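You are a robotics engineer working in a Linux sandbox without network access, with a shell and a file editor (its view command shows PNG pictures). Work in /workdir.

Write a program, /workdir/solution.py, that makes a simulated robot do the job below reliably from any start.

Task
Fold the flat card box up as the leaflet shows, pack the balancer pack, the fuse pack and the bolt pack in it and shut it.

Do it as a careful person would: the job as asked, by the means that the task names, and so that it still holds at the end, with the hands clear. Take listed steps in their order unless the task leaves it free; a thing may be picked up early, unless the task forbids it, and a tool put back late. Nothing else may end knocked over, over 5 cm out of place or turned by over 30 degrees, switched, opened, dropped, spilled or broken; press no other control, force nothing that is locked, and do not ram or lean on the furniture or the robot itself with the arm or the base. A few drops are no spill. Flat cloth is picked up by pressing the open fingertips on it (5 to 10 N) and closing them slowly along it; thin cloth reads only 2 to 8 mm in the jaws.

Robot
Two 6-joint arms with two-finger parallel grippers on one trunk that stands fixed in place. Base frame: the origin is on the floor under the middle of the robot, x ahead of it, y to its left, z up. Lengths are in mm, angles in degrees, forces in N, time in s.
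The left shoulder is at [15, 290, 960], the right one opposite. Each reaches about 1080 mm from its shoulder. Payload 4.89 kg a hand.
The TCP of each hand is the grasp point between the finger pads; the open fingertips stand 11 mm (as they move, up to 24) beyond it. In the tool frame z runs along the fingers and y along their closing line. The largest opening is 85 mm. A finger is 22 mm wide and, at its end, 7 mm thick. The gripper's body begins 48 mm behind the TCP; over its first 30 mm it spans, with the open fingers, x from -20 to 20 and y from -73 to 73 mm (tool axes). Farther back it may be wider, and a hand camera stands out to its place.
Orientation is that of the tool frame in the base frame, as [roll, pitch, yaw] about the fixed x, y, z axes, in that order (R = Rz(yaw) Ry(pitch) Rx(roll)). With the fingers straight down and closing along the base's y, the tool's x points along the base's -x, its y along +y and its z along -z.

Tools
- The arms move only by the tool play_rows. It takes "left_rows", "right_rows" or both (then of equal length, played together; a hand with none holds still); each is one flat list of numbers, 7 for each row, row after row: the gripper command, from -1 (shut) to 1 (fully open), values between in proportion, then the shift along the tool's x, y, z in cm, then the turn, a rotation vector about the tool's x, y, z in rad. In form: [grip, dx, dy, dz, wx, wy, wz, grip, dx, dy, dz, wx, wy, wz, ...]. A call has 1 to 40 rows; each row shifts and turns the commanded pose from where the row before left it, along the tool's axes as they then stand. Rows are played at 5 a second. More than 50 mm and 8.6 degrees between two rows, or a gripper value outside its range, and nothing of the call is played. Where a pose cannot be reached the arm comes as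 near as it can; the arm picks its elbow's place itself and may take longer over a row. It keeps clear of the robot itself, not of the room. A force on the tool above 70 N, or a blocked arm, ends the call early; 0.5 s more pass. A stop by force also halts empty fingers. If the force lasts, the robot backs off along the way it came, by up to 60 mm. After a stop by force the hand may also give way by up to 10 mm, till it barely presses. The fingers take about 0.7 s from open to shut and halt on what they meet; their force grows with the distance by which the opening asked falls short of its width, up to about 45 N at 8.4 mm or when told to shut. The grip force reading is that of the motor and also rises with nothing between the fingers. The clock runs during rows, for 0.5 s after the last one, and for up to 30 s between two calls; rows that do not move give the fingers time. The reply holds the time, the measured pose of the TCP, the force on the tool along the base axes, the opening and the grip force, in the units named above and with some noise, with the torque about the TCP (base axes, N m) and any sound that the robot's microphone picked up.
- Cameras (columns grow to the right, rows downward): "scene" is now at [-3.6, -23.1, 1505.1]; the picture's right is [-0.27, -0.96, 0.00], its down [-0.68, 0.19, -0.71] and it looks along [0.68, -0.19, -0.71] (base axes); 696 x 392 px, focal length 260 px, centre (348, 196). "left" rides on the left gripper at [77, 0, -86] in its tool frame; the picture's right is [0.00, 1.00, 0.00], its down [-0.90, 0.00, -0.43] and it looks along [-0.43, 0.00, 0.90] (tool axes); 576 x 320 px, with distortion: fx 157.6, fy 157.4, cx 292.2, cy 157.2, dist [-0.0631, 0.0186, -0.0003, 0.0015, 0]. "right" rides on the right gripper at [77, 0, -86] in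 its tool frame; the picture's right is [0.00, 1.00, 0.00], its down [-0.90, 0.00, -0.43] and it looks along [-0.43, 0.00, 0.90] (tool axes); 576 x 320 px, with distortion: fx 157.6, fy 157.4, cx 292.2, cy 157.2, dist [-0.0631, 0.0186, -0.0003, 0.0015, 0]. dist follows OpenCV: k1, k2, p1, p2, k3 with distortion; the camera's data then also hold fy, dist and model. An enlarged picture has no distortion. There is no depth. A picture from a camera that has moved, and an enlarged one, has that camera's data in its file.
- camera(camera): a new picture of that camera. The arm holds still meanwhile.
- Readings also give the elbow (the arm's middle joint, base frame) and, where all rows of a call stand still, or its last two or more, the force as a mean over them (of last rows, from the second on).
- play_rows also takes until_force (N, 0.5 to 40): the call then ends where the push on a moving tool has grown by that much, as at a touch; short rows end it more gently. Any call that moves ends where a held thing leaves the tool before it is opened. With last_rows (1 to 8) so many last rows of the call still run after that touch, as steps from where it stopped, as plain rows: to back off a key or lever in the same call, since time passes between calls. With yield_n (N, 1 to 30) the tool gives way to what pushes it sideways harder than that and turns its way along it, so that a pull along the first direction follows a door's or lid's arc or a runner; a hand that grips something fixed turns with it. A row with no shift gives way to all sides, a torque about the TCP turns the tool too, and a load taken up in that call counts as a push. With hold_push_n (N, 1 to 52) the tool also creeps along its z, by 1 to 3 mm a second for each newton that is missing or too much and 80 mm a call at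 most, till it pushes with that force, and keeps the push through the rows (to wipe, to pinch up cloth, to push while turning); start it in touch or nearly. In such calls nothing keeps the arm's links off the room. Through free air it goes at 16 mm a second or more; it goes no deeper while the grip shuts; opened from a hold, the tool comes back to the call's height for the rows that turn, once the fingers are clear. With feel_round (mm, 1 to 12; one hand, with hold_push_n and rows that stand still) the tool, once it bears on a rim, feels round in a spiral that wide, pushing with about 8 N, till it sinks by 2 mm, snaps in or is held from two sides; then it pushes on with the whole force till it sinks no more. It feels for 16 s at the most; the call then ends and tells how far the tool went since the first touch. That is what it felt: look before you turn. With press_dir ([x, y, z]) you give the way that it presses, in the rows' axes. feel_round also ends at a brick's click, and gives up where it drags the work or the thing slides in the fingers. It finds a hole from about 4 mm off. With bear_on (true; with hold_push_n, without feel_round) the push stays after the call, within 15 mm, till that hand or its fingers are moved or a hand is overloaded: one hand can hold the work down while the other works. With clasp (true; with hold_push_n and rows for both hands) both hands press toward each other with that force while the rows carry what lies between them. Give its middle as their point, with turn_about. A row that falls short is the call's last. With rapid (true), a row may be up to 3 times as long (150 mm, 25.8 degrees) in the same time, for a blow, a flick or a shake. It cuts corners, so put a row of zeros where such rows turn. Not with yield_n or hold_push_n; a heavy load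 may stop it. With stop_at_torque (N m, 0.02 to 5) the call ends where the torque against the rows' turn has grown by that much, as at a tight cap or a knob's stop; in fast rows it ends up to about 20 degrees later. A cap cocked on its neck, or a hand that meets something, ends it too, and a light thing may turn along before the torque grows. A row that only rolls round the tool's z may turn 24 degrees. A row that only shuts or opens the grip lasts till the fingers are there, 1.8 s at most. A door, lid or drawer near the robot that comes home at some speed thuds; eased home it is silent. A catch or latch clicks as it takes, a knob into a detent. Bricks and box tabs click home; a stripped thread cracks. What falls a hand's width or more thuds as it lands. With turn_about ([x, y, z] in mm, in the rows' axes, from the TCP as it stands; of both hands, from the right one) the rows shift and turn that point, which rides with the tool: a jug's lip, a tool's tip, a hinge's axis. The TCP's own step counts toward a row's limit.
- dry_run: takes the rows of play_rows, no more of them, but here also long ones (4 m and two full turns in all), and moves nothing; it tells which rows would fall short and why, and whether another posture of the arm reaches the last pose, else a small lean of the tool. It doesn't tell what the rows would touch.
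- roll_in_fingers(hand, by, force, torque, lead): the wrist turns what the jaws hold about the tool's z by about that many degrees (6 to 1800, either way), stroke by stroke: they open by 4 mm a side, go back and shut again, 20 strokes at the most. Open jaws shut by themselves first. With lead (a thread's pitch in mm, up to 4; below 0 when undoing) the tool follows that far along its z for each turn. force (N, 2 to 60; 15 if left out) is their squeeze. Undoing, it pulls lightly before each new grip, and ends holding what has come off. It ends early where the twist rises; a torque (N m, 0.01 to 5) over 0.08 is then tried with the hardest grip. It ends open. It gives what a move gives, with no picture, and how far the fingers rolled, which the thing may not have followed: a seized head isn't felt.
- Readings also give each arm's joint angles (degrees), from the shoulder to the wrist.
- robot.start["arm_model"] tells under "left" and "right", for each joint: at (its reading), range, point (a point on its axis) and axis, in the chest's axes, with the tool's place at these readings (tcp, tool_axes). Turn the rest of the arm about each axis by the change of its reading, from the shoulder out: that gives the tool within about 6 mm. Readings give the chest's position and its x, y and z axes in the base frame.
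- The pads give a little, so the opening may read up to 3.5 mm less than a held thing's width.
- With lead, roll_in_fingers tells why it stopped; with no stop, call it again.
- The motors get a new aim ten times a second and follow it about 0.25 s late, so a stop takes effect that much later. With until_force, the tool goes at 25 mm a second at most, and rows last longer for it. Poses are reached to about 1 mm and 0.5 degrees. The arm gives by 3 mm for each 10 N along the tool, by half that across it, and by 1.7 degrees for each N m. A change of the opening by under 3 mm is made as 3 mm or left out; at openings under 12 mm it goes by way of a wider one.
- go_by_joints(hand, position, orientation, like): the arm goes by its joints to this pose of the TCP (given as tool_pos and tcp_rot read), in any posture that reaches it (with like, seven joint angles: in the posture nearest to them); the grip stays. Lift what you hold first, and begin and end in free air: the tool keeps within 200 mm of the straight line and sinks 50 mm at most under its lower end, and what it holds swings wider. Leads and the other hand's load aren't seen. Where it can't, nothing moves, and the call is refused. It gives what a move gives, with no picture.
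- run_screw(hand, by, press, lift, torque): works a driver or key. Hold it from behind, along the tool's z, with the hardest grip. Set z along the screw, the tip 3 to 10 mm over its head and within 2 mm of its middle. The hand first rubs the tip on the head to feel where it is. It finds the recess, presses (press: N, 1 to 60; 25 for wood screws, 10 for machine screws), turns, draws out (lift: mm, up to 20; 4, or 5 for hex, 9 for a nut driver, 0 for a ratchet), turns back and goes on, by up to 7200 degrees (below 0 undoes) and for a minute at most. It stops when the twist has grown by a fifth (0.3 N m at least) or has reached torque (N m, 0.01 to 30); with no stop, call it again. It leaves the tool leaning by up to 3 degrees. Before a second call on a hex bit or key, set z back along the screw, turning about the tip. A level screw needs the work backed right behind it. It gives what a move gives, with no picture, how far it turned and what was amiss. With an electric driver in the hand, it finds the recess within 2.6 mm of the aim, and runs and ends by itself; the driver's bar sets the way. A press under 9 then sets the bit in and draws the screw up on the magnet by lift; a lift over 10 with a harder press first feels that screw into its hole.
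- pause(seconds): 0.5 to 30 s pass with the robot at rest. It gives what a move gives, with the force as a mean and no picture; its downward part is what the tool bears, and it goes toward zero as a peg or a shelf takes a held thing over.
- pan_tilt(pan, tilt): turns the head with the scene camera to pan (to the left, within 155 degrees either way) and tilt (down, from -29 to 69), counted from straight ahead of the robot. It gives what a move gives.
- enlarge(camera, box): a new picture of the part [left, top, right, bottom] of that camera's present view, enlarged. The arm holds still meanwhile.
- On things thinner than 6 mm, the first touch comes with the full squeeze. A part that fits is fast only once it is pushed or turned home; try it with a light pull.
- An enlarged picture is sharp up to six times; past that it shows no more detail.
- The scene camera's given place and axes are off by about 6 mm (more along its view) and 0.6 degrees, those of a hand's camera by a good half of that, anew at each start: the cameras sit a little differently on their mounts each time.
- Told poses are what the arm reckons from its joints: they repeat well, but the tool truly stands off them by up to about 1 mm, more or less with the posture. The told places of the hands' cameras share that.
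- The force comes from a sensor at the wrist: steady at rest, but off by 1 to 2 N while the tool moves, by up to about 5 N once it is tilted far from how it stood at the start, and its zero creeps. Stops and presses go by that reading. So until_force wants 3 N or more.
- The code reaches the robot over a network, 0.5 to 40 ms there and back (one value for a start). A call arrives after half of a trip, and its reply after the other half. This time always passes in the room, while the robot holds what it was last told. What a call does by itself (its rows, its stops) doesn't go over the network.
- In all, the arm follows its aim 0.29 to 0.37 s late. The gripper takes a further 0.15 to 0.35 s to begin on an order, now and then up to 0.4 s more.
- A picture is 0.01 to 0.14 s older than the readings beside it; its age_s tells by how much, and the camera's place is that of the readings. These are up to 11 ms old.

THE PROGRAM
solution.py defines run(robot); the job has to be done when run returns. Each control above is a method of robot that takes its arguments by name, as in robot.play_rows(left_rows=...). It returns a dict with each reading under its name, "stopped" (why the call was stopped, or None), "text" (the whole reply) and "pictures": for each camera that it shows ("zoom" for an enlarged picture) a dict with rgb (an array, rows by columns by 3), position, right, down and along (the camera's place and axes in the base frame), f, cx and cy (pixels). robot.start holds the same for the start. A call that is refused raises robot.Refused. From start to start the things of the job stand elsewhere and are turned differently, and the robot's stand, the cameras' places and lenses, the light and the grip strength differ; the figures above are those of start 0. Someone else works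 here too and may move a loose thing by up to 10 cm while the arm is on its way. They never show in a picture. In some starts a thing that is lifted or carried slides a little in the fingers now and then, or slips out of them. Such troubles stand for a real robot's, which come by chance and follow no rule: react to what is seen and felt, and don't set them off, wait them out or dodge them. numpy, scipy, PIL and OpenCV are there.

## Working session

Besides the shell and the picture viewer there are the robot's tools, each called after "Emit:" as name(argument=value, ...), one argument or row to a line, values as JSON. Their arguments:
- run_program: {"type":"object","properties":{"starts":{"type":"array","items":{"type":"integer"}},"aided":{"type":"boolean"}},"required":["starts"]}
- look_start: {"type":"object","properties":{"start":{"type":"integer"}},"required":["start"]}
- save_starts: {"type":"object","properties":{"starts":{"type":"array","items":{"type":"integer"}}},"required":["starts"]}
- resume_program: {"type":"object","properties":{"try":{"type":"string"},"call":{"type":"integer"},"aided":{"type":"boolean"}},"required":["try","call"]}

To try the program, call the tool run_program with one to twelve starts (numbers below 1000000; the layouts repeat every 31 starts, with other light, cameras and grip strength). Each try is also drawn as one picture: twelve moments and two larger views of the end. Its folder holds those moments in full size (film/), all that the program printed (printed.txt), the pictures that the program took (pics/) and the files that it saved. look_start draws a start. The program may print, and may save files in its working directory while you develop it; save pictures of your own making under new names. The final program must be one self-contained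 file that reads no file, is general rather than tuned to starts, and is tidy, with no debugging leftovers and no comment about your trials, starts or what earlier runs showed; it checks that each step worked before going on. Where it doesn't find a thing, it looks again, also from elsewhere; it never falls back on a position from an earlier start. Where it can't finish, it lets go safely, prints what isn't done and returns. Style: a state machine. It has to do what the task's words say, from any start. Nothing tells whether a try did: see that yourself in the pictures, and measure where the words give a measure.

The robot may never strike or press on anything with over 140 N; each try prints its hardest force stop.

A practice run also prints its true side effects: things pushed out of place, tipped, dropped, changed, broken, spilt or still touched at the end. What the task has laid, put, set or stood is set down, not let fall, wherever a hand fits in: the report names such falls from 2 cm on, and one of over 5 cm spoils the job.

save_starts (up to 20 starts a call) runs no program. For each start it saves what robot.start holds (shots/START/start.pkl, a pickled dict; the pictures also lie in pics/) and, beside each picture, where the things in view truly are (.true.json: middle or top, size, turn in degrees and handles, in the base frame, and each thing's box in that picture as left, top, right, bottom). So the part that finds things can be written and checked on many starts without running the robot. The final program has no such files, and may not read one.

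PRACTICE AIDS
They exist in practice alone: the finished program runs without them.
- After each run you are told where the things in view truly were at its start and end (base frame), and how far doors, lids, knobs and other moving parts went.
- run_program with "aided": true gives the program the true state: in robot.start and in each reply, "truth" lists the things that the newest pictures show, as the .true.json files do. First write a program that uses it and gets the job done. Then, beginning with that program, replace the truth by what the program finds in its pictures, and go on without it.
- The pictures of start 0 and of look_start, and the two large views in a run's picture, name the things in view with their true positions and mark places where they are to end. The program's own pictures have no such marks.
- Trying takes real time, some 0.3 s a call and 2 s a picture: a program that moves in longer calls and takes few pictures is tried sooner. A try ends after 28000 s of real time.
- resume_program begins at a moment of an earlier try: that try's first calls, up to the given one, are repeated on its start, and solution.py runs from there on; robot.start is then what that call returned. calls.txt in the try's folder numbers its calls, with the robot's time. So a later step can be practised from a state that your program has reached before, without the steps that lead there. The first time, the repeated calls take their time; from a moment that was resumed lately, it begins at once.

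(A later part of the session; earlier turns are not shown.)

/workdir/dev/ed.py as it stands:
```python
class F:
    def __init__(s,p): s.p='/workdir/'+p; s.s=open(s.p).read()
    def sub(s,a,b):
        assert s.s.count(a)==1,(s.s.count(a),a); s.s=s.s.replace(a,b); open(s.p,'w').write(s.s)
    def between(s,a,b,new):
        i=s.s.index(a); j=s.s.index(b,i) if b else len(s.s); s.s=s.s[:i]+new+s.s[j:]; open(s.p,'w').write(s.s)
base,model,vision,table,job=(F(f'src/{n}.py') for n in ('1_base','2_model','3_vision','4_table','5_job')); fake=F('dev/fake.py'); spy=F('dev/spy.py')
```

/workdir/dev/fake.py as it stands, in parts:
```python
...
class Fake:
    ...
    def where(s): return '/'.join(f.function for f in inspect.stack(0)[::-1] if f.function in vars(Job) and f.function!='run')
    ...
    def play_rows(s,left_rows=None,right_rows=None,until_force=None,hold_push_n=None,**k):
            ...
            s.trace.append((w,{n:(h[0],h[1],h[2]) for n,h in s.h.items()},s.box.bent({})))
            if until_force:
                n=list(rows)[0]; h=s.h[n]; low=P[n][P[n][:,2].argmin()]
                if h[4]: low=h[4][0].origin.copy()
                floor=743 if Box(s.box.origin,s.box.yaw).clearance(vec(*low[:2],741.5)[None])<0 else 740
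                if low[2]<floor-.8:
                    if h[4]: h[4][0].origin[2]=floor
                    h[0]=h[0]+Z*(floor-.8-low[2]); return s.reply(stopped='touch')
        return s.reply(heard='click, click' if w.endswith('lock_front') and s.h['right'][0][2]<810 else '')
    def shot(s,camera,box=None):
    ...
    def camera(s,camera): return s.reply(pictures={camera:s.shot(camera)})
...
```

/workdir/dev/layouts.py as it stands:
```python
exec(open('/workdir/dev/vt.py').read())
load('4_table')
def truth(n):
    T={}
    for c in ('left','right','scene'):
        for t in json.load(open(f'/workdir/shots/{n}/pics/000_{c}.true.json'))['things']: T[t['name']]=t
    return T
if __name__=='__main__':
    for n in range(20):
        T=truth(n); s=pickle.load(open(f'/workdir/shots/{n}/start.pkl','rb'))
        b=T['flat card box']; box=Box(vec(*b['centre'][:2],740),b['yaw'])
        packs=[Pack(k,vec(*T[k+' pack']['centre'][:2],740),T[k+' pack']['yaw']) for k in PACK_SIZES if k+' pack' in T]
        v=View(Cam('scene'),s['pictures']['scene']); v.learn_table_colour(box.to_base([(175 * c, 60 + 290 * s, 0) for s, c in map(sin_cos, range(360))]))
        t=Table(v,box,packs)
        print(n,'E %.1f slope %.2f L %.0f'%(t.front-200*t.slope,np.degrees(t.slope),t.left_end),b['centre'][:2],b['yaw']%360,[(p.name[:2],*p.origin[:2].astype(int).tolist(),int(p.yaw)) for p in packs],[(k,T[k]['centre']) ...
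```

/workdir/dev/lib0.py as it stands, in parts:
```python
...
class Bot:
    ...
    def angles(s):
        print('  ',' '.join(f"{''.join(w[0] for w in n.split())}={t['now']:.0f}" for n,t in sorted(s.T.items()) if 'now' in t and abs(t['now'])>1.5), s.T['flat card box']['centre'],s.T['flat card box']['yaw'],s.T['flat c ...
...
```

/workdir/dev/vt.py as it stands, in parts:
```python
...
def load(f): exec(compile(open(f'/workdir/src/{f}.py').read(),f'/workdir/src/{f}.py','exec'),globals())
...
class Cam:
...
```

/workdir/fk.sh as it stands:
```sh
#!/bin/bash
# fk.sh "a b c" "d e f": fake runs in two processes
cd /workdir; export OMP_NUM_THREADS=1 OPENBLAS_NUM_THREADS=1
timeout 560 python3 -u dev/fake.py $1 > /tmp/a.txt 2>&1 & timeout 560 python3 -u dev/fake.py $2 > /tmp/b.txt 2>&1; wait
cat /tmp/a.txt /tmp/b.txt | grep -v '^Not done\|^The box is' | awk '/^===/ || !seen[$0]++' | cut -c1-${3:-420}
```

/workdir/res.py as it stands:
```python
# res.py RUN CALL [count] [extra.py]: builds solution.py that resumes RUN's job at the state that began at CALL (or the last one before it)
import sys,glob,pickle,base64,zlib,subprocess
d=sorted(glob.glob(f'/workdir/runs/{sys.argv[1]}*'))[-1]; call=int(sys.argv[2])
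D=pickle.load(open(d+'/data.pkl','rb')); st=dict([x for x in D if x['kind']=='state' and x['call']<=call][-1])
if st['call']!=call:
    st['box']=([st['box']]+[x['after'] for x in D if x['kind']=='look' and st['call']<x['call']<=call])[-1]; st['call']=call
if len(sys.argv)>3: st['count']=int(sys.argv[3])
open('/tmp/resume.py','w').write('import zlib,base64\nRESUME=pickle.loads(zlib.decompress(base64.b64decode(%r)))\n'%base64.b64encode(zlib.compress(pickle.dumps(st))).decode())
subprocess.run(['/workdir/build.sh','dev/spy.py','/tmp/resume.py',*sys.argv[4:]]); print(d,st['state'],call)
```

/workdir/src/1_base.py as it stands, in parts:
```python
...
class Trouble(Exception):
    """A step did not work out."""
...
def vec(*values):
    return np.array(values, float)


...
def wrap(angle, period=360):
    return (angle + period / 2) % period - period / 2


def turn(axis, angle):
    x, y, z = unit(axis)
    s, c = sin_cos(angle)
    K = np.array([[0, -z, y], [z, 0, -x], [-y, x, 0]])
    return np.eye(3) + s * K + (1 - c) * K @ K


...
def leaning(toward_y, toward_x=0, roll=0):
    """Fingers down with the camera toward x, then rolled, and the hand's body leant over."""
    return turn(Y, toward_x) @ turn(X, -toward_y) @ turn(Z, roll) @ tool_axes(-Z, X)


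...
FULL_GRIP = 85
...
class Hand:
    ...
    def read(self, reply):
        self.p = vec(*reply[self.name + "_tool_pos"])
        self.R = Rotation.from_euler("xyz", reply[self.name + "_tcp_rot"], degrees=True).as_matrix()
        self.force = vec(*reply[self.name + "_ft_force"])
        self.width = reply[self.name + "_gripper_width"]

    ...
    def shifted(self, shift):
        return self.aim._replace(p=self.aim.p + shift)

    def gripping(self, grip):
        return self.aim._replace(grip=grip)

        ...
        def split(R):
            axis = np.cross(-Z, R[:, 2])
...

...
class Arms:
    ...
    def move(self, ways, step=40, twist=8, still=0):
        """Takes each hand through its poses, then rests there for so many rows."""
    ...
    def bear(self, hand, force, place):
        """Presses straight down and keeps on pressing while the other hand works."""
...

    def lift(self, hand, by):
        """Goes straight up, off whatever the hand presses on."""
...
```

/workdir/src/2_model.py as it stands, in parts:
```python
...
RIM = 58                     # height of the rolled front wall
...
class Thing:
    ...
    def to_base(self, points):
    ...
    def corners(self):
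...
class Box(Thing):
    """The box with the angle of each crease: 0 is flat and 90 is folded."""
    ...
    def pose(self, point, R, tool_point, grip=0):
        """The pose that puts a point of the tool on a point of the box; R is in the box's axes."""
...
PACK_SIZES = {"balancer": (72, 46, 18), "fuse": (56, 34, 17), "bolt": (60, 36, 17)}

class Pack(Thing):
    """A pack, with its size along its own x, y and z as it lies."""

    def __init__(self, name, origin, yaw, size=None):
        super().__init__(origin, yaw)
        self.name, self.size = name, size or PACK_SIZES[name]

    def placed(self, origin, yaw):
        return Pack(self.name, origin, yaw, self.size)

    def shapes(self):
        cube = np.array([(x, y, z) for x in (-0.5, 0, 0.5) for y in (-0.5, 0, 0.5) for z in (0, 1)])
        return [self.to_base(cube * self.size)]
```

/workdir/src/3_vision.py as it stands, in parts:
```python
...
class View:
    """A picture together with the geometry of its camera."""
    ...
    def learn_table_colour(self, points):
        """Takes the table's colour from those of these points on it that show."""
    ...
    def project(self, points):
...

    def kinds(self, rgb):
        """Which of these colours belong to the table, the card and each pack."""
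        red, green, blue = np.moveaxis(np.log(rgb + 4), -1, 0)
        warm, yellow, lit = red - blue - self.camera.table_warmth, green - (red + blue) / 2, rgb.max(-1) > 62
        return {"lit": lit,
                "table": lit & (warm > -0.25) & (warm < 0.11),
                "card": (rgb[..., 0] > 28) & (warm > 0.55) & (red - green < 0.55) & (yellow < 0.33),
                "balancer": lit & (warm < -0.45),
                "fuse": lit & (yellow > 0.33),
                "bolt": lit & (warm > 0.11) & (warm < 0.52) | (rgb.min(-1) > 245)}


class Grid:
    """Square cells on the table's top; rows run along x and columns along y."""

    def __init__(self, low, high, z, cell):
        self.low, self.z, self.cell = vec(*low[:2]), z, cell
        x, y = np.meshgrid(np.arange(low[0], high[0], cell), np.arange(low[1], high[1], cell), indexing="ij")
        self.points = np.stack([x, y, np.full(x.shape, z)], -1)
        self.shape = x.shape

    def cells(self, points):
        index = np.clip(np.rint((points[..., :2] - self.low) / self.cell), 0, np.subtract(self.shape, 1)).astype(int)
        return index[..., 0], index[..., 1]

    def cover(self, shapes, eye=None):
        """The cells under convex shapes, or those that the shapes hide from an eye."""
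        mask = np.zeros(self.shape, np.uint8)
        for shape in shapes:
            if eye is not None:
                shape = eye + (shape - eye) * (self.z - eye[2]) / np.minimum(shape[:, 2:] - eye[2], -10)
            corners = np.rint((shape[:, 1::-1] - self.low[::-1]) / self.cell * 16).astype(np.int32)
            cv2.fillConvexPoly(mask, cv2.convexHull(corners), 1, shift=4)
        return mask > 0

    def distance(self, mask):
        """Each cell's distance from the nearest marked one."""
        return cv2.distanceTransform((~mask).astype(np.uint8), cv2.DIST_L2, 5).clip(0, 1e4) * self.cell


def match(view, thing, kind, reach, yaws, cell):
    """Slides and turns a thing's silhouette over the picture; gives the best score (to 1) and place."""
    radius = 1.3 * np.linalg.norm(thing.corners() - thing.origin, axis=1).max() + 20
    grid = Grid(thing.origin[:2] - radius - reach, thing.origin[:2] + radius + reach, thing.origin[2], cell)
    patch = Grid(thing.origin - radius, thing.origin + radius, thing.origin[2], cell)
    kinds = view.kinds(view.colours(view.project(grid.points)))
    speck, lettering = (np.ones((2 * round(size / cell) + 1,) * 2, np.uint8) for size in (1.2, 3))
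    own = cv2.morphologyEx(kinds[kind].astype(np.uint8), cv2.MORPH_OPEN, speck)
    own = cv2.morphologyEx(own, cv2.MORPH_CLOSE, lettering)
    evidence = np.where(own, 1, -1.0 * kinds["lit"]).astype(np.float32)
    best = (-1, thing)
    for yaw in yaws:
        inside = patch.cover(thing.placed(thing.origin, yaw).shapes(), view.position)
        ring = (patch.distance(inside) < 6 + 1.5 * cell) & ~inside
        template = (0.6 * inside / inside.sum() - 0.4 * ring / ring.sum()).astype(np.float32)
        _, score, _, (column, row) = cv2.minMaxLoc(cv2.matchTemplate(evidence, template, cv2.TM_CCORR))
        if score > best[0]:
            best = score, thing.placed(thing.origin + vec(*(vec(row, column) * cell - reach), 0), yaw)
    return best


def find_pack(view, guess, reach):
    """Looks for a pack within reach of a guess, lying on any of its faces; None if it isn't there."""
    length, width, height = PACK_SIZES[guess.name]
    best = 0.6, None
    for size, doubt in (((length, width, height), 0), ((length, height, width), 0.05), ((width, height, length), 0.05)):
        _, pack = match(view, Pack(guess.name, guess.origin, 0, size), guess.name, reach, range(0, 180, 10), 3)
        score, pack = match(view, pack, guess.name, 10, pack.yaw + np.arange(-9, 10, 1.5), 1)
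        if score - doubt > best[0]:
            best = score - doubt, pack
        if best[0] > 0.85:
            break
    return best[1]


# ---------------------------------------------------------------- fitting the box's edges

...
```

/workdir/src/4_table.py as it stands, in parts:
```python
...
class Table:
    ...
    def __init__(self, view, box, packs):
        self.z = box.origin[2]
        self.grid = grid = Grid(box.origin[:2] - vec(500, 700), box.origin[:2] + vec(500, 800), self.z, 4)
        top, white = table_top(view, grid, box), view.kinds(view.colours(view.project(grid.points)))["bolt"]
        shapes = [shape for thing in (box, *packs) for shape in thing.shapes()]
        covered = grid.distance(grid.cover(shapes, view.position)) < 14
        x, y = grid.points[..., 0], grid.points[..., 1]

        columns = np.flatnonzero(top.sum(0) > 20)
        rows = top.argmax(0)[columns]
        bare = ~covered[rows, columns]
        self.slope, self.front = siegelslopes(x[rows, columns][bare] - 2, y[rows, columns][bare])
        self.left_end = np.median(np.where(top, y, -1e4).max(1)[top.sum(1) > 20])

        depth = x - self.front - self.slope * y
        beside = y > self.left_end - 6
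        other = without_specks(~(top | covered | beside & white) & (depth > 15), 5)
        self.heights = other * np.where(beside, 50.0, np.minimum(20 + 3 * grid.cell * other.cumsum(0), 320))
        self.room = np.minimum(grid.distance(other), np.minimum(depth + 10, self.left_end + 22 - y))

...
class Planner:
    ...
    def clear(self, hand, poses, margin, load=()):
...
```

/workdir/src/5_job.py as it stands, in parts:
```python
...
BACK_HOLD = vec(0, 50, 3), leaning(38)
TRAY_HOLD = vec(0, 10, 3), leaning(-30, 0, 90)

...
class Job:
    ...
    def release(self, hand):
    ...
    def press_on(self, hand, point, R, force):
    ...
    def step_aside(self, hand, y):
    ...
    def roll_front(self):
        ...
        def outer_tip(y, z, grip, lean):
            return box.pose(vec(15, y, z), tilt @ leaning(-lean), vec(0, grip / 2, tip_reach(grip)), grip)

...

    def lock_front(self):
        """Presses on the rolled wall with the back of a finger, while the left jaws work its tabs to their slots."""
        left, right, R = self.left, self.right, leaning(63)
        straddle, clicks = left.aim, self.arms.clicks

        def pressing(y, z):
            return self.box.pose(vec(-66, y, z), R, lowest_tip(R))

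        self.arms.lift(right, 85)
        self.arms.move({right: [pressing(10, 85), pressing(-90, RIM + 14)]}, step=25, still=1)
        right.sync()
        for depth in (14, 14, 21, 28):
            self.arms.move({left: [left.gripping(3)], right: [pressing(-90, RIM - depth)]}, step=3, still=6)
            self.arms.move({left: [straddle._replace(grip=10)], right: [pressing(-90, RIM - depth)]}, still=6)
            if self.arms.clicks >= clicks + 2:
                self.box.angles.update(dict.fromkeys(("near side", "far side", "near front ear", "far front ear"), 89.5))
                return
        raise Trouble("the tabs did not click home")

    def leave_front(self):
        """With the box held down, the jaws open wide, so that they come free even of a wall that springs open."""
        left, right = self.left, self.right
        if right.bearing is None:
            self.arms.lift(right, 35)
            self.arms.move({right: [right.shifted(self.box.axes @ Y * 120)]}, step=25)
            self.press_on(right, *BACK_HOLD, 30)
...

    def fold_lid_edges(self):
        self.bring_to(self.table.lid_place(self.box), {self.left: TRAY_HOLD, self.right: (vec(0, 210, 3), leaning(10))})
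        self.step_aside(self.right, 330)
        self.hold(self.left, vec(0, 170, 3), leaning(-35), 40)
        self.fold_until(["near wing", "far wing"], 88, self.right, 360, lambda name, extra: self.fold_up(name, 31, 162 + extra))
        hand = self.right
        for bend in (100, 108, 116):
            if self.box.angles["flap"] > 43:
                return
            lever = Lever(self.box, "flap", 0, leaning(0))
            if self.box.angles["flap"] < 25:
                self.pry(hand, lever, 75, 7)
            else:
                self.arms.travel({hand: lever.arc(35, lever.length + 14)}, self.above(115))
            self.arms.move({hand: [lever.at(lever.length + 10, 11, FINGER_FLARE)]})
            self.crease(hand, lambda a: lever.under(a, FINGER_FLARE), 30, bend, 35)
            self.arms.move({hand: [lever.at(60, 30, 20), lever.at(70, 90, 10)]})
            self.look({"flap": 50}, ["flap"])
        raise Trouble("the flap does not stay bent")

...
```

```bash
cd /workdir && python3 - <<'E'
exec(open('dev/ed.py').read())
job.sub("return box.pose(vec(15, y, z), tilt","return box.pose(vec(50, y, z), tilt")
job.between('''    def lock_front(self''','''    def fold_lid_edges''','''    def lock_front(self):
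        """Presses on the rolled wall while the left jaws work its tabs to their slots."""
        left, right, clicks = self.left, self.right, self.arms.clicks
        self.arms.lift(right, 95)
        self.press_on(right, *WALL_PRESS, 30)
        for force in (42, 52, 52):
            for grip in (10, 13, 3, 10):
                self.arms.move({left: [left.gripping(grip)]}, still=5)
                if self.arms.clicks >= clicks + 2:
                    self.box.angles.update(dict.fromkeys(("near side", "far side", "near front ear", "far front ear"), 89.5))
                    return
            self.arms.bear(right, force, right.bearing)
        self.arms.lift(right, 45)
        self.press_on(right, *BACK_HOLD, 30)
        raise Trouble("the tabs did not click home")

    def leave_front(self):
        """The jaws open wide, so that they come free even of a wall that springs open."""
        hand = self.left
        self.arms.move({hand: [hand.gripping(FULL_GRIP)]}, still=5)
        self.arms.move({hand: [hand.shifted(Z * 70), hand.shifted(self.box.axes @ vec(0, -170, 100))]}, step=25)
        self.release(self.right)
        self.step_aside(self.right, 170)

''')
job.sub('''TRAY_HOLD = ''','''WALL_PRESS = vec(-40, -68, RIM + 2), turn(Z, 35) @ leaning(45)
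TRAY_HOLD = ''')
fake.sub("w.endswith('lock_front') and s.h['right'][0][2]<810","w.endswith('lock_front') and s.h['left'][2]==10")
E
./fk.sh "9 0" "5" 200 | grep -E "===|front|Could|Error|FORE"; python3 res.py 049 145 1
```

```text
=== start 9 (610, 100)
Could not roll the front wall over and lock it: the tabs did not click home
   close_front/roll_front : left box 4
=== start 0 (560, 100)
=== start 5 (660, 100)
1691 solution.py
/workdir/runs/049_start9 roll the front wall over and lock it 145
```

```bash
cd /workdir && python3 - <<'E'
exec(open('dev/ed.py').read())
fake.sub("s.h['left'][2]==10","abs(s.h['left'][2]-10)<.1")
E
(./fk.sh "9" "5" 200 | grep -E "===|front|Could|Error|FORE"); python3 res.py 049 145 3
```

```text
=== start 9 (610, 100)
   close_front/roll_front : left box 4
=== start 5 (660, 100)
1691 solution.py
/workdir/runs/049_start9 roll the front wall over and lock it 145
```

Emit:
resume_program(
  try="049_start9",
  call=145,
  aided=true,
)

```text
start 9: the program ran to its end; ended at 528 s after 84 calls; force stops 0; side effects: none; picture: runs/054_start9/film.png
truly, at the start (base frame, mm): flat card box middle [741.0, -273.0, 741.0], turned -177.0 degrees; balancer pack middle [1004.0, 16.0, 749.0], turned 147.0 degrees; flat card box inside top [741.0, -275.0, 743.0], turned -177.0 degrees; fuse pack middle [975.0, -87.0, 748.0], turned -7.0 degrees; bolt pack middle [786.0, 66.0, 748.0], turned -43.0 degrees; flat card box right lid wing middle [646.0, -481.0, 741.0], turned to 0.0 degrees (shut 90.0, open 0.0); flat card box right back ear middle [628.0, -380.0, 741.0], turned to 0.0 degrees (shut 90.0, open 0.0); flat card box lid middle [753.0, -471.0, 741.0], turned to -0.0 degrees (shut 90.0, open 0.0); flat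 card box back wall middle [747.0, -375.0, 741.0], turned to -0.0 degrees (shut 90.0, open 0.0); flat card box lid flap middle [759.0, -563.0, 741.0], turned to 0.0 degrees (shut 90.0, open 0.0); flat card box right side middle [622.0, -280.0, 741.0], turned to -0.0 degrees (shut 90.0, open 0.0); flat card box left lid wing middle [861.0, -468.0, 741.0], turned to 0.0 degrees (shut 90.0, open 0.0); flat card box left back ear middle [866.0, -366.0, 741.0], turned to 0.0 degrees (shut 90.0, open 0.0); flat card box left side middle [860.0, -266.0, 741.0], turned to -0.0 degrees (shut 90.0, open 0.0); flat card box right front ear middle [616.0, -181.0, 741.0], turned to -0.0 degrees (shut 90.0, open 0.0); flat card box front wall middle [735.0, -172.0, 741.0], turned to -0.0 degrees (shut 90.0, open 0.0)
truly, at the end (base frame, mm): flat card box middle [717.0, -166.0, 741.0], turned 180.0 degrees; balancer pack middle [1004.0, 16.0, 749.0], turned 147.0 degrees; flat card box inside top [717.0, -168.0, 743.0], turned 180.0 degrees; fuse pack middle [975.0, -87.0, 748.0], turned -7.0 degrees; bolt pack middle [786.0, 66.0, 748.0], turned -43.0 degrees; flat card box wall top middle [717.0, -95.0, 797.0], turned to 84.0 degrees (shut 90.0, open 0.0); flat card box inner wall middle [717.0, -99.0, 770.0], turned to 95.2 degrees (shut 90.0, open 0.0); flat card box front wall middle [717.0, -92.0, 769.0], turned to 89.5 degrees (shut 90.0, open 0.0); flat card box left back ear middle [780.0, -234.0, 770.0], turned to 95.6 degrees (shut 90.0, open 0.0); flat card box left side middle [809.0, -167.0, 769.0], turned to 89.0 degrees (shut 90.0, open 0.0); flat card box right back ear middle [654.0, -233.0, 770.0], turned to 97.6 degrees (shut 90.0, open 0.0); flat card box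 right side middle [625.0, -166.0, 769.0], turned to 89.0 degrees (shut 90.0, open 0.0); flat card box back wall middle [717.0, -262.0, 759.0], turned to 38.5 degrees (shut 90.0, open 0.0); flat card box right front ear middle [655.0, -95.0, 770.0], turned to 89.6 degrees (shut 90.0, open 0.0); flat card box lid middle [717.0, -338.0, 818.0], turned to -0.5 degrees (shut 90.0, open 0.0); flat card box left lid wing middle [803.0, -328.0, 837.0], turned to 91.8 degrees (shut 90.0, open 0.0)
truly, parts that move: flat card box right lid wing turns from 90 (shut) to 0 (open) degrees: 0 at the start, 0 to 168.3 on the way, 98.4 at the end; flat card box right back ear turns from 90 (shut) to 0 (open) degrees: 0 at the start, 0 to 97.9 on the way, 97.6 at the end; flat card box lid turns from 90 (shut) to 0 (open) degrees: -0 at the start, -0.5 to 8.3 on the way, -0.5 at the end; flat card box back wall turns from 90 (shut) to 0 (open) degrees: -0 at the start, -0.1 to 90.2 on the way, 38.5 at the end; flat card box lid flap turns from 90 (shut) to 0 (open) degrees: 0 at the start, 0 to 97.4 on the way, 55.1 at the end; flat card box right side turns from 90 (shut) to 0 (open) degrees: -0 at the start, -0 to 89 on the way, 89 at the end; flat card box left lid wing turns from 90 (shut) to 0 (open) degrees: 0 at the start, 0 to 157.2 on the way, 91.8 at the end; flat card box left back ear turns from 90 (shut) to 0 (open) degrees: 0 at the start, 0 to 95.8 on the way, 95.6 at the end
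The box is folded, packed and shut.
```

```bash
cd /workdir; d=$(ls -d runs/* | tail -1); cut -c1-150 $d/log.txt | sed 's/look \[[^]]*\] [0-9.]* /look /' | head -24; grep -E "lock_front" $d/moves.txt | cut -c1-130 | head -8
```

```text
148 == roll the front wall over and lock it  t=0
150   look err [-0.9 -1.1] 0.9 s0.99 fw 44(45) wt 16(7) iw 61(70)
165    heard click, click close_front/lock_front
171   look err [-1.3 -0.5] 0.1 s0.96 fw 89(90) wt 98(84) iw 93
171 == fold the lid's wings and flap  t=385
171   slide -> [ 672.3 -164.5] 180.3
178   look err [-1.8 -0.6] 0.1 s0.98 wt 97(84)
181   look err [-1.8 -0.7] 0.1 s0.96 wt 97(84)
199   look err [-1.6 -1.3] -0.2 s0.88 nW 97(98) fW 93(92) wt 97(84)
208   look err [-1.9 -0.7] -0.0 s0.88 flap 52(55) wt 97(84)
208 == raise the back wall  t=486
211   look err [-2.2 -0.4] -0.0 s0.98 wt 97(84) ffe 81(90)
221   look err [-1.3 -0.1] 0.2 s0.94 bw 41(41) lid 1(0) wt 97(84) ffe 83(90)
221   slide -> [ 716.3 -164.5] 180.3
229   look err [-0.9 -0.5] 0.2 s0.98 wt 97(84) ffe 82(90)
229 == end t=528 cpu=3
159 close_front/lock_front/lift L [ 626 -213  786] w9.3 F[0 1 8] R* [ 683 -339  845] w0.0 F[ 1 -2  0]  
160 close_front/lock_front/press_on L [ 626 -213  786] w9.3 F[-2  2 11] R* [ 727 -222  822] w0.0 F[ 2 -2  0]  
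161 lock_front/press_on/bear L [ 626 -213  786] w9.3 F[1 0 8] R* [ 727 -222  819] w0.0 F[-4 -2 28]  
162 close_front/lock_front L* [ 627 -213  786] w11.7 F[ 1 -3  0] R [ 727 -222  818] w0.0 F[-4 -1 28]  
163 close_front/lock_front L* [ 627 -213  786] w11.7 F[ 1 -2  1] R [ 727 -222  818] w0.0 F[-3 -1 29]  
164 close_front/lock_front L* [ 627 -213  786] w9.3 F[-1  0  1] R [ 727 -222  818] w0.0 F[-2 -3 29]  
165 close_front/lock_front L* [ 627 -213  785] w9.6 F[0 0 0] R [ 728 -223  817] w0.0 F[-3 -4 30] click, click 
```

```bash
cd /workdir
python3 - <<'E'
exec(open('dev/ed.py').read())
job.sub("for grip in (10, 13, 3, 10):","for grip in (9, 3, 10, 7, 13, 3, 10):")
E
cat dev/vt.py | cut -c1-200; cat > dev/t4.py <<'E'
exec(open('/workdir/dev/vt.py').read())
D=[x for x in pickle.load(open('/workdir/runs/043_start9/data.pkl','rb')) if x['kind']=='spot']
ims=[]
for x in D:
    if x['call'] not in (266,280,285,297,319,275): continue
    c=Cam('left'); c.error=x['error']; c.table_warmth=x['warmth']; v=View(c,x['pic']); p=Pack(*x['guess'])
    im=np.ascontiguousarray(x['pic']['rgb']).copy(); cv2.polylines(im,[cv2.convexHull(np.rint(v.project(p.corners())).astype(np.int32))],True,(255,0,0),1)
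    ims.append(cv2.resize(im,(420,int(420*im.shape[0]/im.shape[1])))); print(x['call'],p.name,im.shape,round(x['warmth'],2))
H=max(i.shape[0] for i in ims); ims=[np.pad(i,((0,H-i.shape[0]),(0,0),(0,0))) for i in ims]
cv2.imwrite('/workdir/v/m.png',np.vstack([np.hstack(ims[:3]),np.hstack(ims[3:])])[...,::-1])
E
python3 dev/t4.py
```

```text
import pickle,time,sys,glob,json
sys.path.append("/workdir")
from PIL import Image
def load(f): exec(compile(open(f'/workdir/src/{f}.py').read(),f'/workdir/src/{f}.py','exec'),globals())
for f in ('1_base','2_model','3_vision'): load(f)
np.set_printoptions(precision=2,suppress=True,linewidth=200)
class Cam:
    def __init__(s,name): s.name=name; s.error=np.zeros(6); s.spread=vec(3,3,4,.4,.4,.4)*(2 if name=='scene' else 1); s.table_warmth=-.18
def draw(view,box,k=2):
    im=cv2.resize(np.asarray(view.picture['rgb']),None,fx=k,fy=k,interpolation=cv2.INTER_CUBIC).copy(); e=Edges(view,box,5); m,s=e.misses(1.5)
    for p,mm,ss in zip(view.project(e.points),m,s): cv2.circle(im,tuple(int(v*16) for v in (p+.5)*k-.5),20,(0,255,0) if abs(mm)<1.2 and ss>.2 else (255,0,0),-1,cv2.LINE_AA,4)
    return im
def camof(p,hands):
    for n,(q,R,w) in hands.items():
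        if np.linalg.norm(p['position']-q)<200: return n
    return 'scene'
def tile(ims,cols,path='/workdir/v/m.png'):
    H=max(i.shape[0] for i in ims); W=max(i.shape[1] for i in ims); o=np.zeros((H*((len(ims)+cols-1)//cols),W*cols,3),np.uint8)
    for k,i in enumerate(ims): o[k//cols*H:k//cols*H+i.shape[0],k%cols*W:k%cols*W+i.shape[1]]=i
    Image.fromarray(o).save(path)
266 balancer (320, 576, 3) -0.1
275 bolt (320, 576, 3) -0.1
280 bolt (320, 576, 3) -0.1
285 bolt (320, 576, 3) -0.1
297 fuse (320, 576, 3) -0.22
319 fuse (320, 576, 3) -0.1
```

View /workdir/v/m.png

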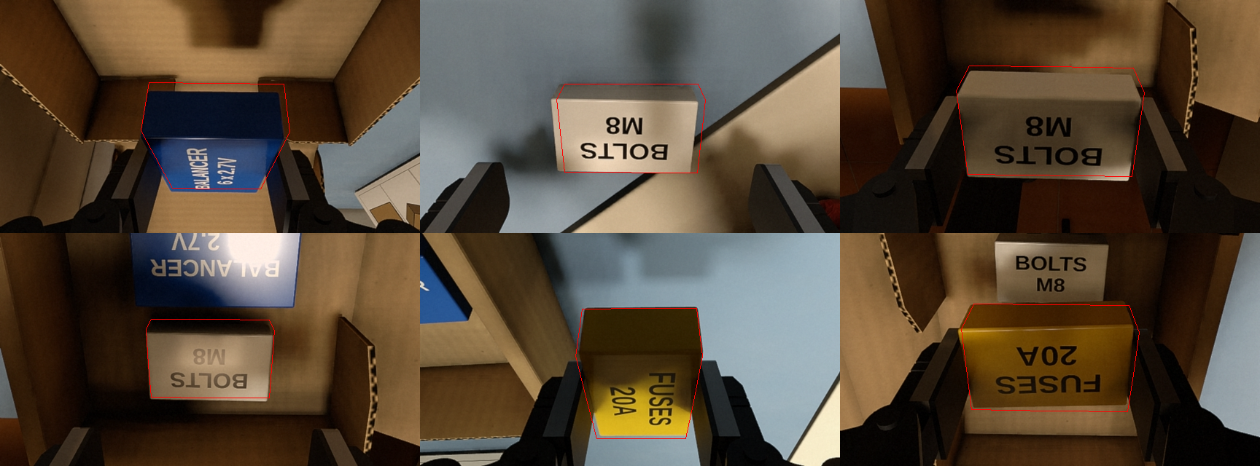

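```bash
cd /workdir && cat > dev/t4.py <<'E'
exec(open('/workdir/dev/vt.py').read())
D=[x for x in pickle.load(open('/workdir/runs/043_start9/data.pkl','rb')) if x['kind']=='spot']
for x in D:
    c=Cam('left'); c.error=x['error']; c.table_warmth=x['warmth']; v=View(c,x['pic']); n=x['guess'][0]; t=x['T'][n+' pack']; p=Pack(n,vec(*t['centre'])-Z*8.7,t['yaw'])
    m=np.zeros(v.rgb.shape[:2],np.uint8); cv2.fillConvexPoly(m,cv2.convexHull(np.rint(v.project(p.corners())).astype(np.int32)),1)
    ins=cv2.erode(m,np.ones((11,11)))>0; out=(cv2.dilate(m,np.ones((61,61)))>0)&~(cv2.dilate(m,np.ones((15,15)))>0)
    r,g,b=np.moveaxis(np.log(v.rgb+4),-1,0); w=r-b-c.table_warmth; y=g-(r+b)/2; L=v.rgb.max(-1); q=lambda a:np.percentile(a,(5,25,50,75,95))
    print(x['call'],n,'L',q(L[ins]).round(),'w',q(w[ins]),'y',q(y[ins])[::2],'| out w',q(w[out&(L>30)])[:4],'y',q(y[out])[2::2])
E
python3 dev/t4.py; cat dev/t3.py | cut -c1-220
```

```text
261 balancer L [ 30.  54.  78. 121. 172.] w [-1.44 -1.21 -0.93 -0.7   0.09] y [-0.14 -0.03  0.06] | out w [-0.04 -0.01  0.    0.03] y [0.02 0.07]
266 balancer L [ 30.  33.  50. 117. 151.] w [-1.25 -1.13 -1.03 -0.62  0.11] y [-0.11 -0.04  0.1 ] | out w [0.5  0.82 0.86 1.72] y [0.09 0.28]
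271 balancer L [  3. 109. 128. 138. 178.] w [-1.31 -1.25 -1.16 -0.04  0.2 ] y [-0.14  0.09  0.16] | out w [0.81 0.84 1.02 1.52] y [0.14 0.26]
275 bolt L [ 59. 156. 185. 202. 227.] w [0.31 0.36 0.37 0.41 0.56] y [0.02 0.02 0.05] | out w [-0.02 -0.01  0.02  0.16] y [0.02 0.11]
280 bolt L [ 14.  67.  76. 114. 121.] w [0.6  0.65 0.71 0.76 0.81] y [0.03 0.08 0.11] | out w [0.77 0.9  1.42 1.89] y [0.07 0.22]
285 bolt L [ 20. 118. 144. 163. 183.] w [0.45 0.53 0.56 0.6  0.96] y [0.03 0.05 0.09] | out w [-1.34  0.9   1.04  1.47] y [0.1 0.2]
292 fuse L [ 42.  80.  88. 130. 205.] w [1.62 2.09 2.26 2.42 2.62] y [0.39 0.74 0.99] | out w [-0.02 -0.01  0.01  0.04] y [0.04 0.1 ]
297 fuse L [ 41.  47.  54. 106. 219.] w [1.44 1.7  2.1  2.34 2.53] y [0.29 0.66 0.8 ] | out w [-0.01  0.02  0.04  0.42] y [0.04 0.32]
302 fuse L [ 28.  64.  92. 152. 216.] w [1.79 2.11 2.55 2.75 3.03] y [0.43 0.82 1.15] | out w [-0.02  0.    0.02  0.03] y [0.04 0.07]
314 fuse L [ 26.  57. 114. 157. 199.] w [1.48 1.93 2.5  2.96 3.35] y [0.23 0.83 1.28] | out w [-0.03  0.02  0.04  0.08] y [0.02 0.07]
319 fuse L [ 31.  69.  90. 104. 120.] w [1.61 2.08 2.61 2.86 3.17] y [0.29 0.72 1.09] | out w [0.68 0.81 0.85 0.98] y [0.1  0.18]
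324 fuse L [ 19.  92. 115. 127. 156.] w [1.58 2.09 2.82 3.01 3.22] y [0.07 0.95 1.14] | out w [-1.17 -0.73  0.92  1.26] y [0.1 0.2]
exec(open('/workdir/dev/layouts.py').read().split("if __name__")[0])
ims=[]
for n in (2,10,19):
    log=pickle.load(open(f'/workdir/runs/036_start{n}/log.pkl','rb')); T=truth(n)
    pic=[l for l in log if l[0]=='table'][0][1]; wide=log[0][1]
    cam=Cam('scene'); t0=time.time()
    w=View(cam,wide); score,box=match(w,Box(vec(850,-200,740),180),'card',vec(400,700),range(0,360,6),8)
    w.learn_table_colour(box.to_base([(175 * c, 60 + 290 * s, 0) for s, c in map(sin_cos, range(360))]))
    print(n,'wide',round(score,2),box.origin,box.yaw,T['flat card box']['centre'],T['flat card box']['yaw']%360,round(time.time()-t0,1),cam.table_warmth)
    grid = Grid(box.origin - 700, box.origin + 700, box.origin[2], 8)
    top = grid.points[table_top(w,grid,box)]
    low, high = np.percentile(top, (0.3, 99.7), axis=0); print(low,high)
    v=View(cam,pic); packs=[]
    for k in PACK_SIZES:
        t0=time.time(); p=find_pack(v,Pack(k,(low+high)/2,0),(high-low)[:2]/2+20); packs.append(p)
        print('  ',k,p and (p.origin,p.yaw,p.size),T[k+' pack']['centre'],T[k+' pack']['yaw']%180,round(time.time()-t0,1))
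    _,box=match(v,box,'card',24,box.yaw+np.arange(-5,6),3); print(fit_box([v],box),box.origin,box.yaw)
    t=Table(v,box,packs); print('  E',t.front,np.degrees(t.slope),t.left_end)
    rgb=v.colours(v.project(t.grid.points)).astype(np.uint8); o=rgb.copy(); o[t.heights>0]=(255,200,0); o[t.heights>100]=(255,0,0); o[t.room>45]=(0,200,0)
    ims.append(cv2.resize(np.concatenate([rgb,(o//2+rgb//2)])[::-1,::-1],None,fx=1.3,fy=1.3))
tile(ims,3)
```

```bash
cd /workdir && python3 - <<'E'
exec(open('dev/ed.py').read())
vision.between('''    def kinds(self, rgb):''','''class Grid:''','''    def kinds(self, rgb):
        """Which of these colours belong to the table, the card and each pack; light off the card tints white."""
        red, green, blue = np.moveaxis(np.log(rgb + 4), -1, 0)
        warm, yellow = red - blue - self.camera.table_warmth, green - (red + blue) / 2
        dim, lit, glare = rgb.max(-1) > 26, rgb.max(-1) > 62, rgb.min(-1) > 238
        return {"sure": lit & ~glare,
                "table": lit & (warm > -0.25) & (warm < 0.11),
                "card": dim & (warm > 0.55) & (red - green < 0.55) & (yellow < 0.33),
                "blue": dim & (warm < -0.45),
                "yellow": dim & (yellow > 0.34),
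                "white": lit & (warm > 0.11) & (warm < 0.52) | glare,
                "cream": lit & (warm > 0.11) & (warm < 0.68) | glare,
                "buff": lit & (warm > 0.11) & (warm < 0.85) | glare}


''')
vision.sub('''    evidence = np.where(own, 1, -1.0 * kinds["lit"]).astype(np.float32)
''','''    within = np.where(own, 1, -1.0 * kinds["sure"]).astype(np.float32)
    around = np.where(own, -1, np.where(kinds["table"] | kinds["card"], 1, 0.4)).astype(np.float32)
''')
vision.between('''        template = (0.6''','''        if score > best[0]:''','''        scores = sum(cv2.matchTemplate(evidence, (weight * part / part.sum()).astype(np.float32), cv2.TM_CCORR)
                     for evidence, part, weight in ((within, inside, 0.6), (around, ring, 0.4)))
        _, score, _, (column, row) = cv2.minMaxLoc(scores)
''')
vision.between('''def find_pack''','''# ---------------------------------------------------------------- fitting''','''def find_pack(view, guess, reach, least=0.58):
    """Looks for a pack within reach of a guess, lying on any of its faces; None if it isn't there."""
    length, width, height = PACK_SIZES[guess.name]
    best = least, None
    for size, doubt in (((length, width, height), 0), ((length, height, width), 0.07), ((width, height, length), 0.07)):
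        for colour in PACK_COLOURS[guess.name]:
            _, pack = match(view, Pack(guess.name, guess.origin, 0, size), colour, reach, range(0, 180, 10), 3)
            score, pack = match(view, pack, colour, 10, pack.yaw + np.arange(-9, 10, 1.5), 1)
            if score - doubt > best[0]:
                best = score - doubt, pack
            if best[0] > 0.82:
                return best[1]
    return best[1]


''')
model.sub('''

class Pack(Thing)''','''PACK_COLOURS = {"balancer": ["blue"], "fuse": ["yellow"], "bolt": ["white", "cream", "buff"]}


class Pack(Thing)''')
table.sub('''["bolt"]''','''["white"]''')
E
cat > dev/t4.py <<'E'
exec(open('/workdir/dev/layouts.py').read().split("if __name__")[0])
_m=match; log=[]
def match(v,t,k,r,y,c):
    o=_m(v,t,k,r,y,c)
    if c==1: log.append(round(o[0],2))
    return o
for run in sys.argv[1:]:
  for x in pickle.load(open(f'/workdir/runs/{run}/data.pkl','rb')):
    if x['kind']!='spot': continue
    c=Cam('left'); c.error=x['error']; c.table_warmth=x['warmth']; v=View(c,x['pic']); n=x['guess'][0]; t=x['T'].get(n+' pack'); log.clear()
    p=find_pack(v,Pack(*x['guess']),x['reach']); print(x['call'],n,log,p and t and ((p.origin-t['centre'])[:2].round(1),round(wrap(p.yaw-t['yaw'],180)),p.size[2]))
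for n in (2,10,19):
    L=pickle.load(open(f'/workdir/runs/036_start{n}/log.pkl','rb')); T=truth(n); v=View(Cam('scene'),[l for l in L if l[0]=='table'][0][1]); b=T['flat card box']
    box=Box(vec(*b['centre'][:2],740),b['yaw']); v.learn_table_colour(box.to_base([(175 * c, 60 + 290 * s, 0) for s, c in map(sin_cos, range(360))]))
    for k in PACK_SIZES:
        log.clear(); p=find_pack(v,Pack(k,box.origin+vec(130,-60,0),0),vec(300,450)); print(n,k,log,p and (p.origin-T[k+' pack']['centre'])[:2].round(),end=' | ')
    u=v.project(p.corners()); v.rgb[int(u[:,1].min())-3:int(u[:,1].max())+3,int(u[:,0].min())-3:int(u[:,0].max())+3]=0; log.clear(); t0=time.time()
    p=find_pack(v,Pack(k,box.origin+vec(130,-60,0),0),vec(300,450),0); print('false',log,p.origin,round(time.time()-t0,1))
E
python3 dev/t4.py 043_start9
```

```text
261 balancer [0.8, 0.47, 0.4] (array([-3., -1.]), 2, 18)
266 balancer [0.59, 0.59, 0.64] (array([ 2.4, -0.8]), 10, 18)
271 balancer [0.72, 0.32, 0.42] (array([-1.6, -0.8]), 0, 18)
275 bolt [0.87] (array([-1., -1.]), 2, 17)
280 bolt [0.17, 0.2, 0.67, 0.21, 0.22, 0.62, 0.21, 0.23, 0.38] (array([-1.6,  1.4]), 0, 17)
285 bolt [0.14, 0.76, 0.79, 0.22, 0.77, 0.77, 0.16, 0.67, 0.67] (array([-0.6,  0.4]), 1, 17)
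292 fuse [0.85] (array([0., 0.]), 0, 17)
297 fuse [0.65, 0.58, 0.64] (array([-1.9,  1.5]), 6, 17)
302 fuse [0.84] (array([-1.9, -0.5]), 1, 17)
314 fuse [0.85] (array([-0.9,  0.5]), 2, 17)
319 fuse [0.82] (array([-1.5, -0. ]), 3, 17)
324 fuse [0.7, 0.7, 0.57] (array([ 8.5, -5. ]), 2, 17)
2 balancer [0.74, 0.52, 0.23] [-6.  0.] | 2 fuse [0.7, 0.7, 0.32] [-5.  1.] | 2 bolt [0.96] [-8.  1.] | false [0.71, 0.69, 0.47, 0.66, 0.68, 0.7, 0.58, 0.46, 0.49] [ 950. -574.  740.] 0.8
10 balancer [0.69, 0.51, 0.23] [-21.  -1.] | 10 fuse [0.69, 0.67, 0.31] [-18.  -2.] | 10 bolt [0.96] [-22.  -1.] | false [0.67, 0.63, 0.58, 0.68, 0.7, 0.72, 0.55, 0.56, 0.57] [1042. -511.  740.] 0.8
19 balancer [0.62, 0.53, 0.18] [-1. 14.] | 19 fuse [0.7, 0.7, 0.19] [-1. 16.] | 19 bolt [0.96] [-2. 16.] | false [0.64, 0.6, 0.59, 0.66, 0.68, 0.7, 0.59, 0.6, 0.62] [1057. -479.  740.] 0.8
```

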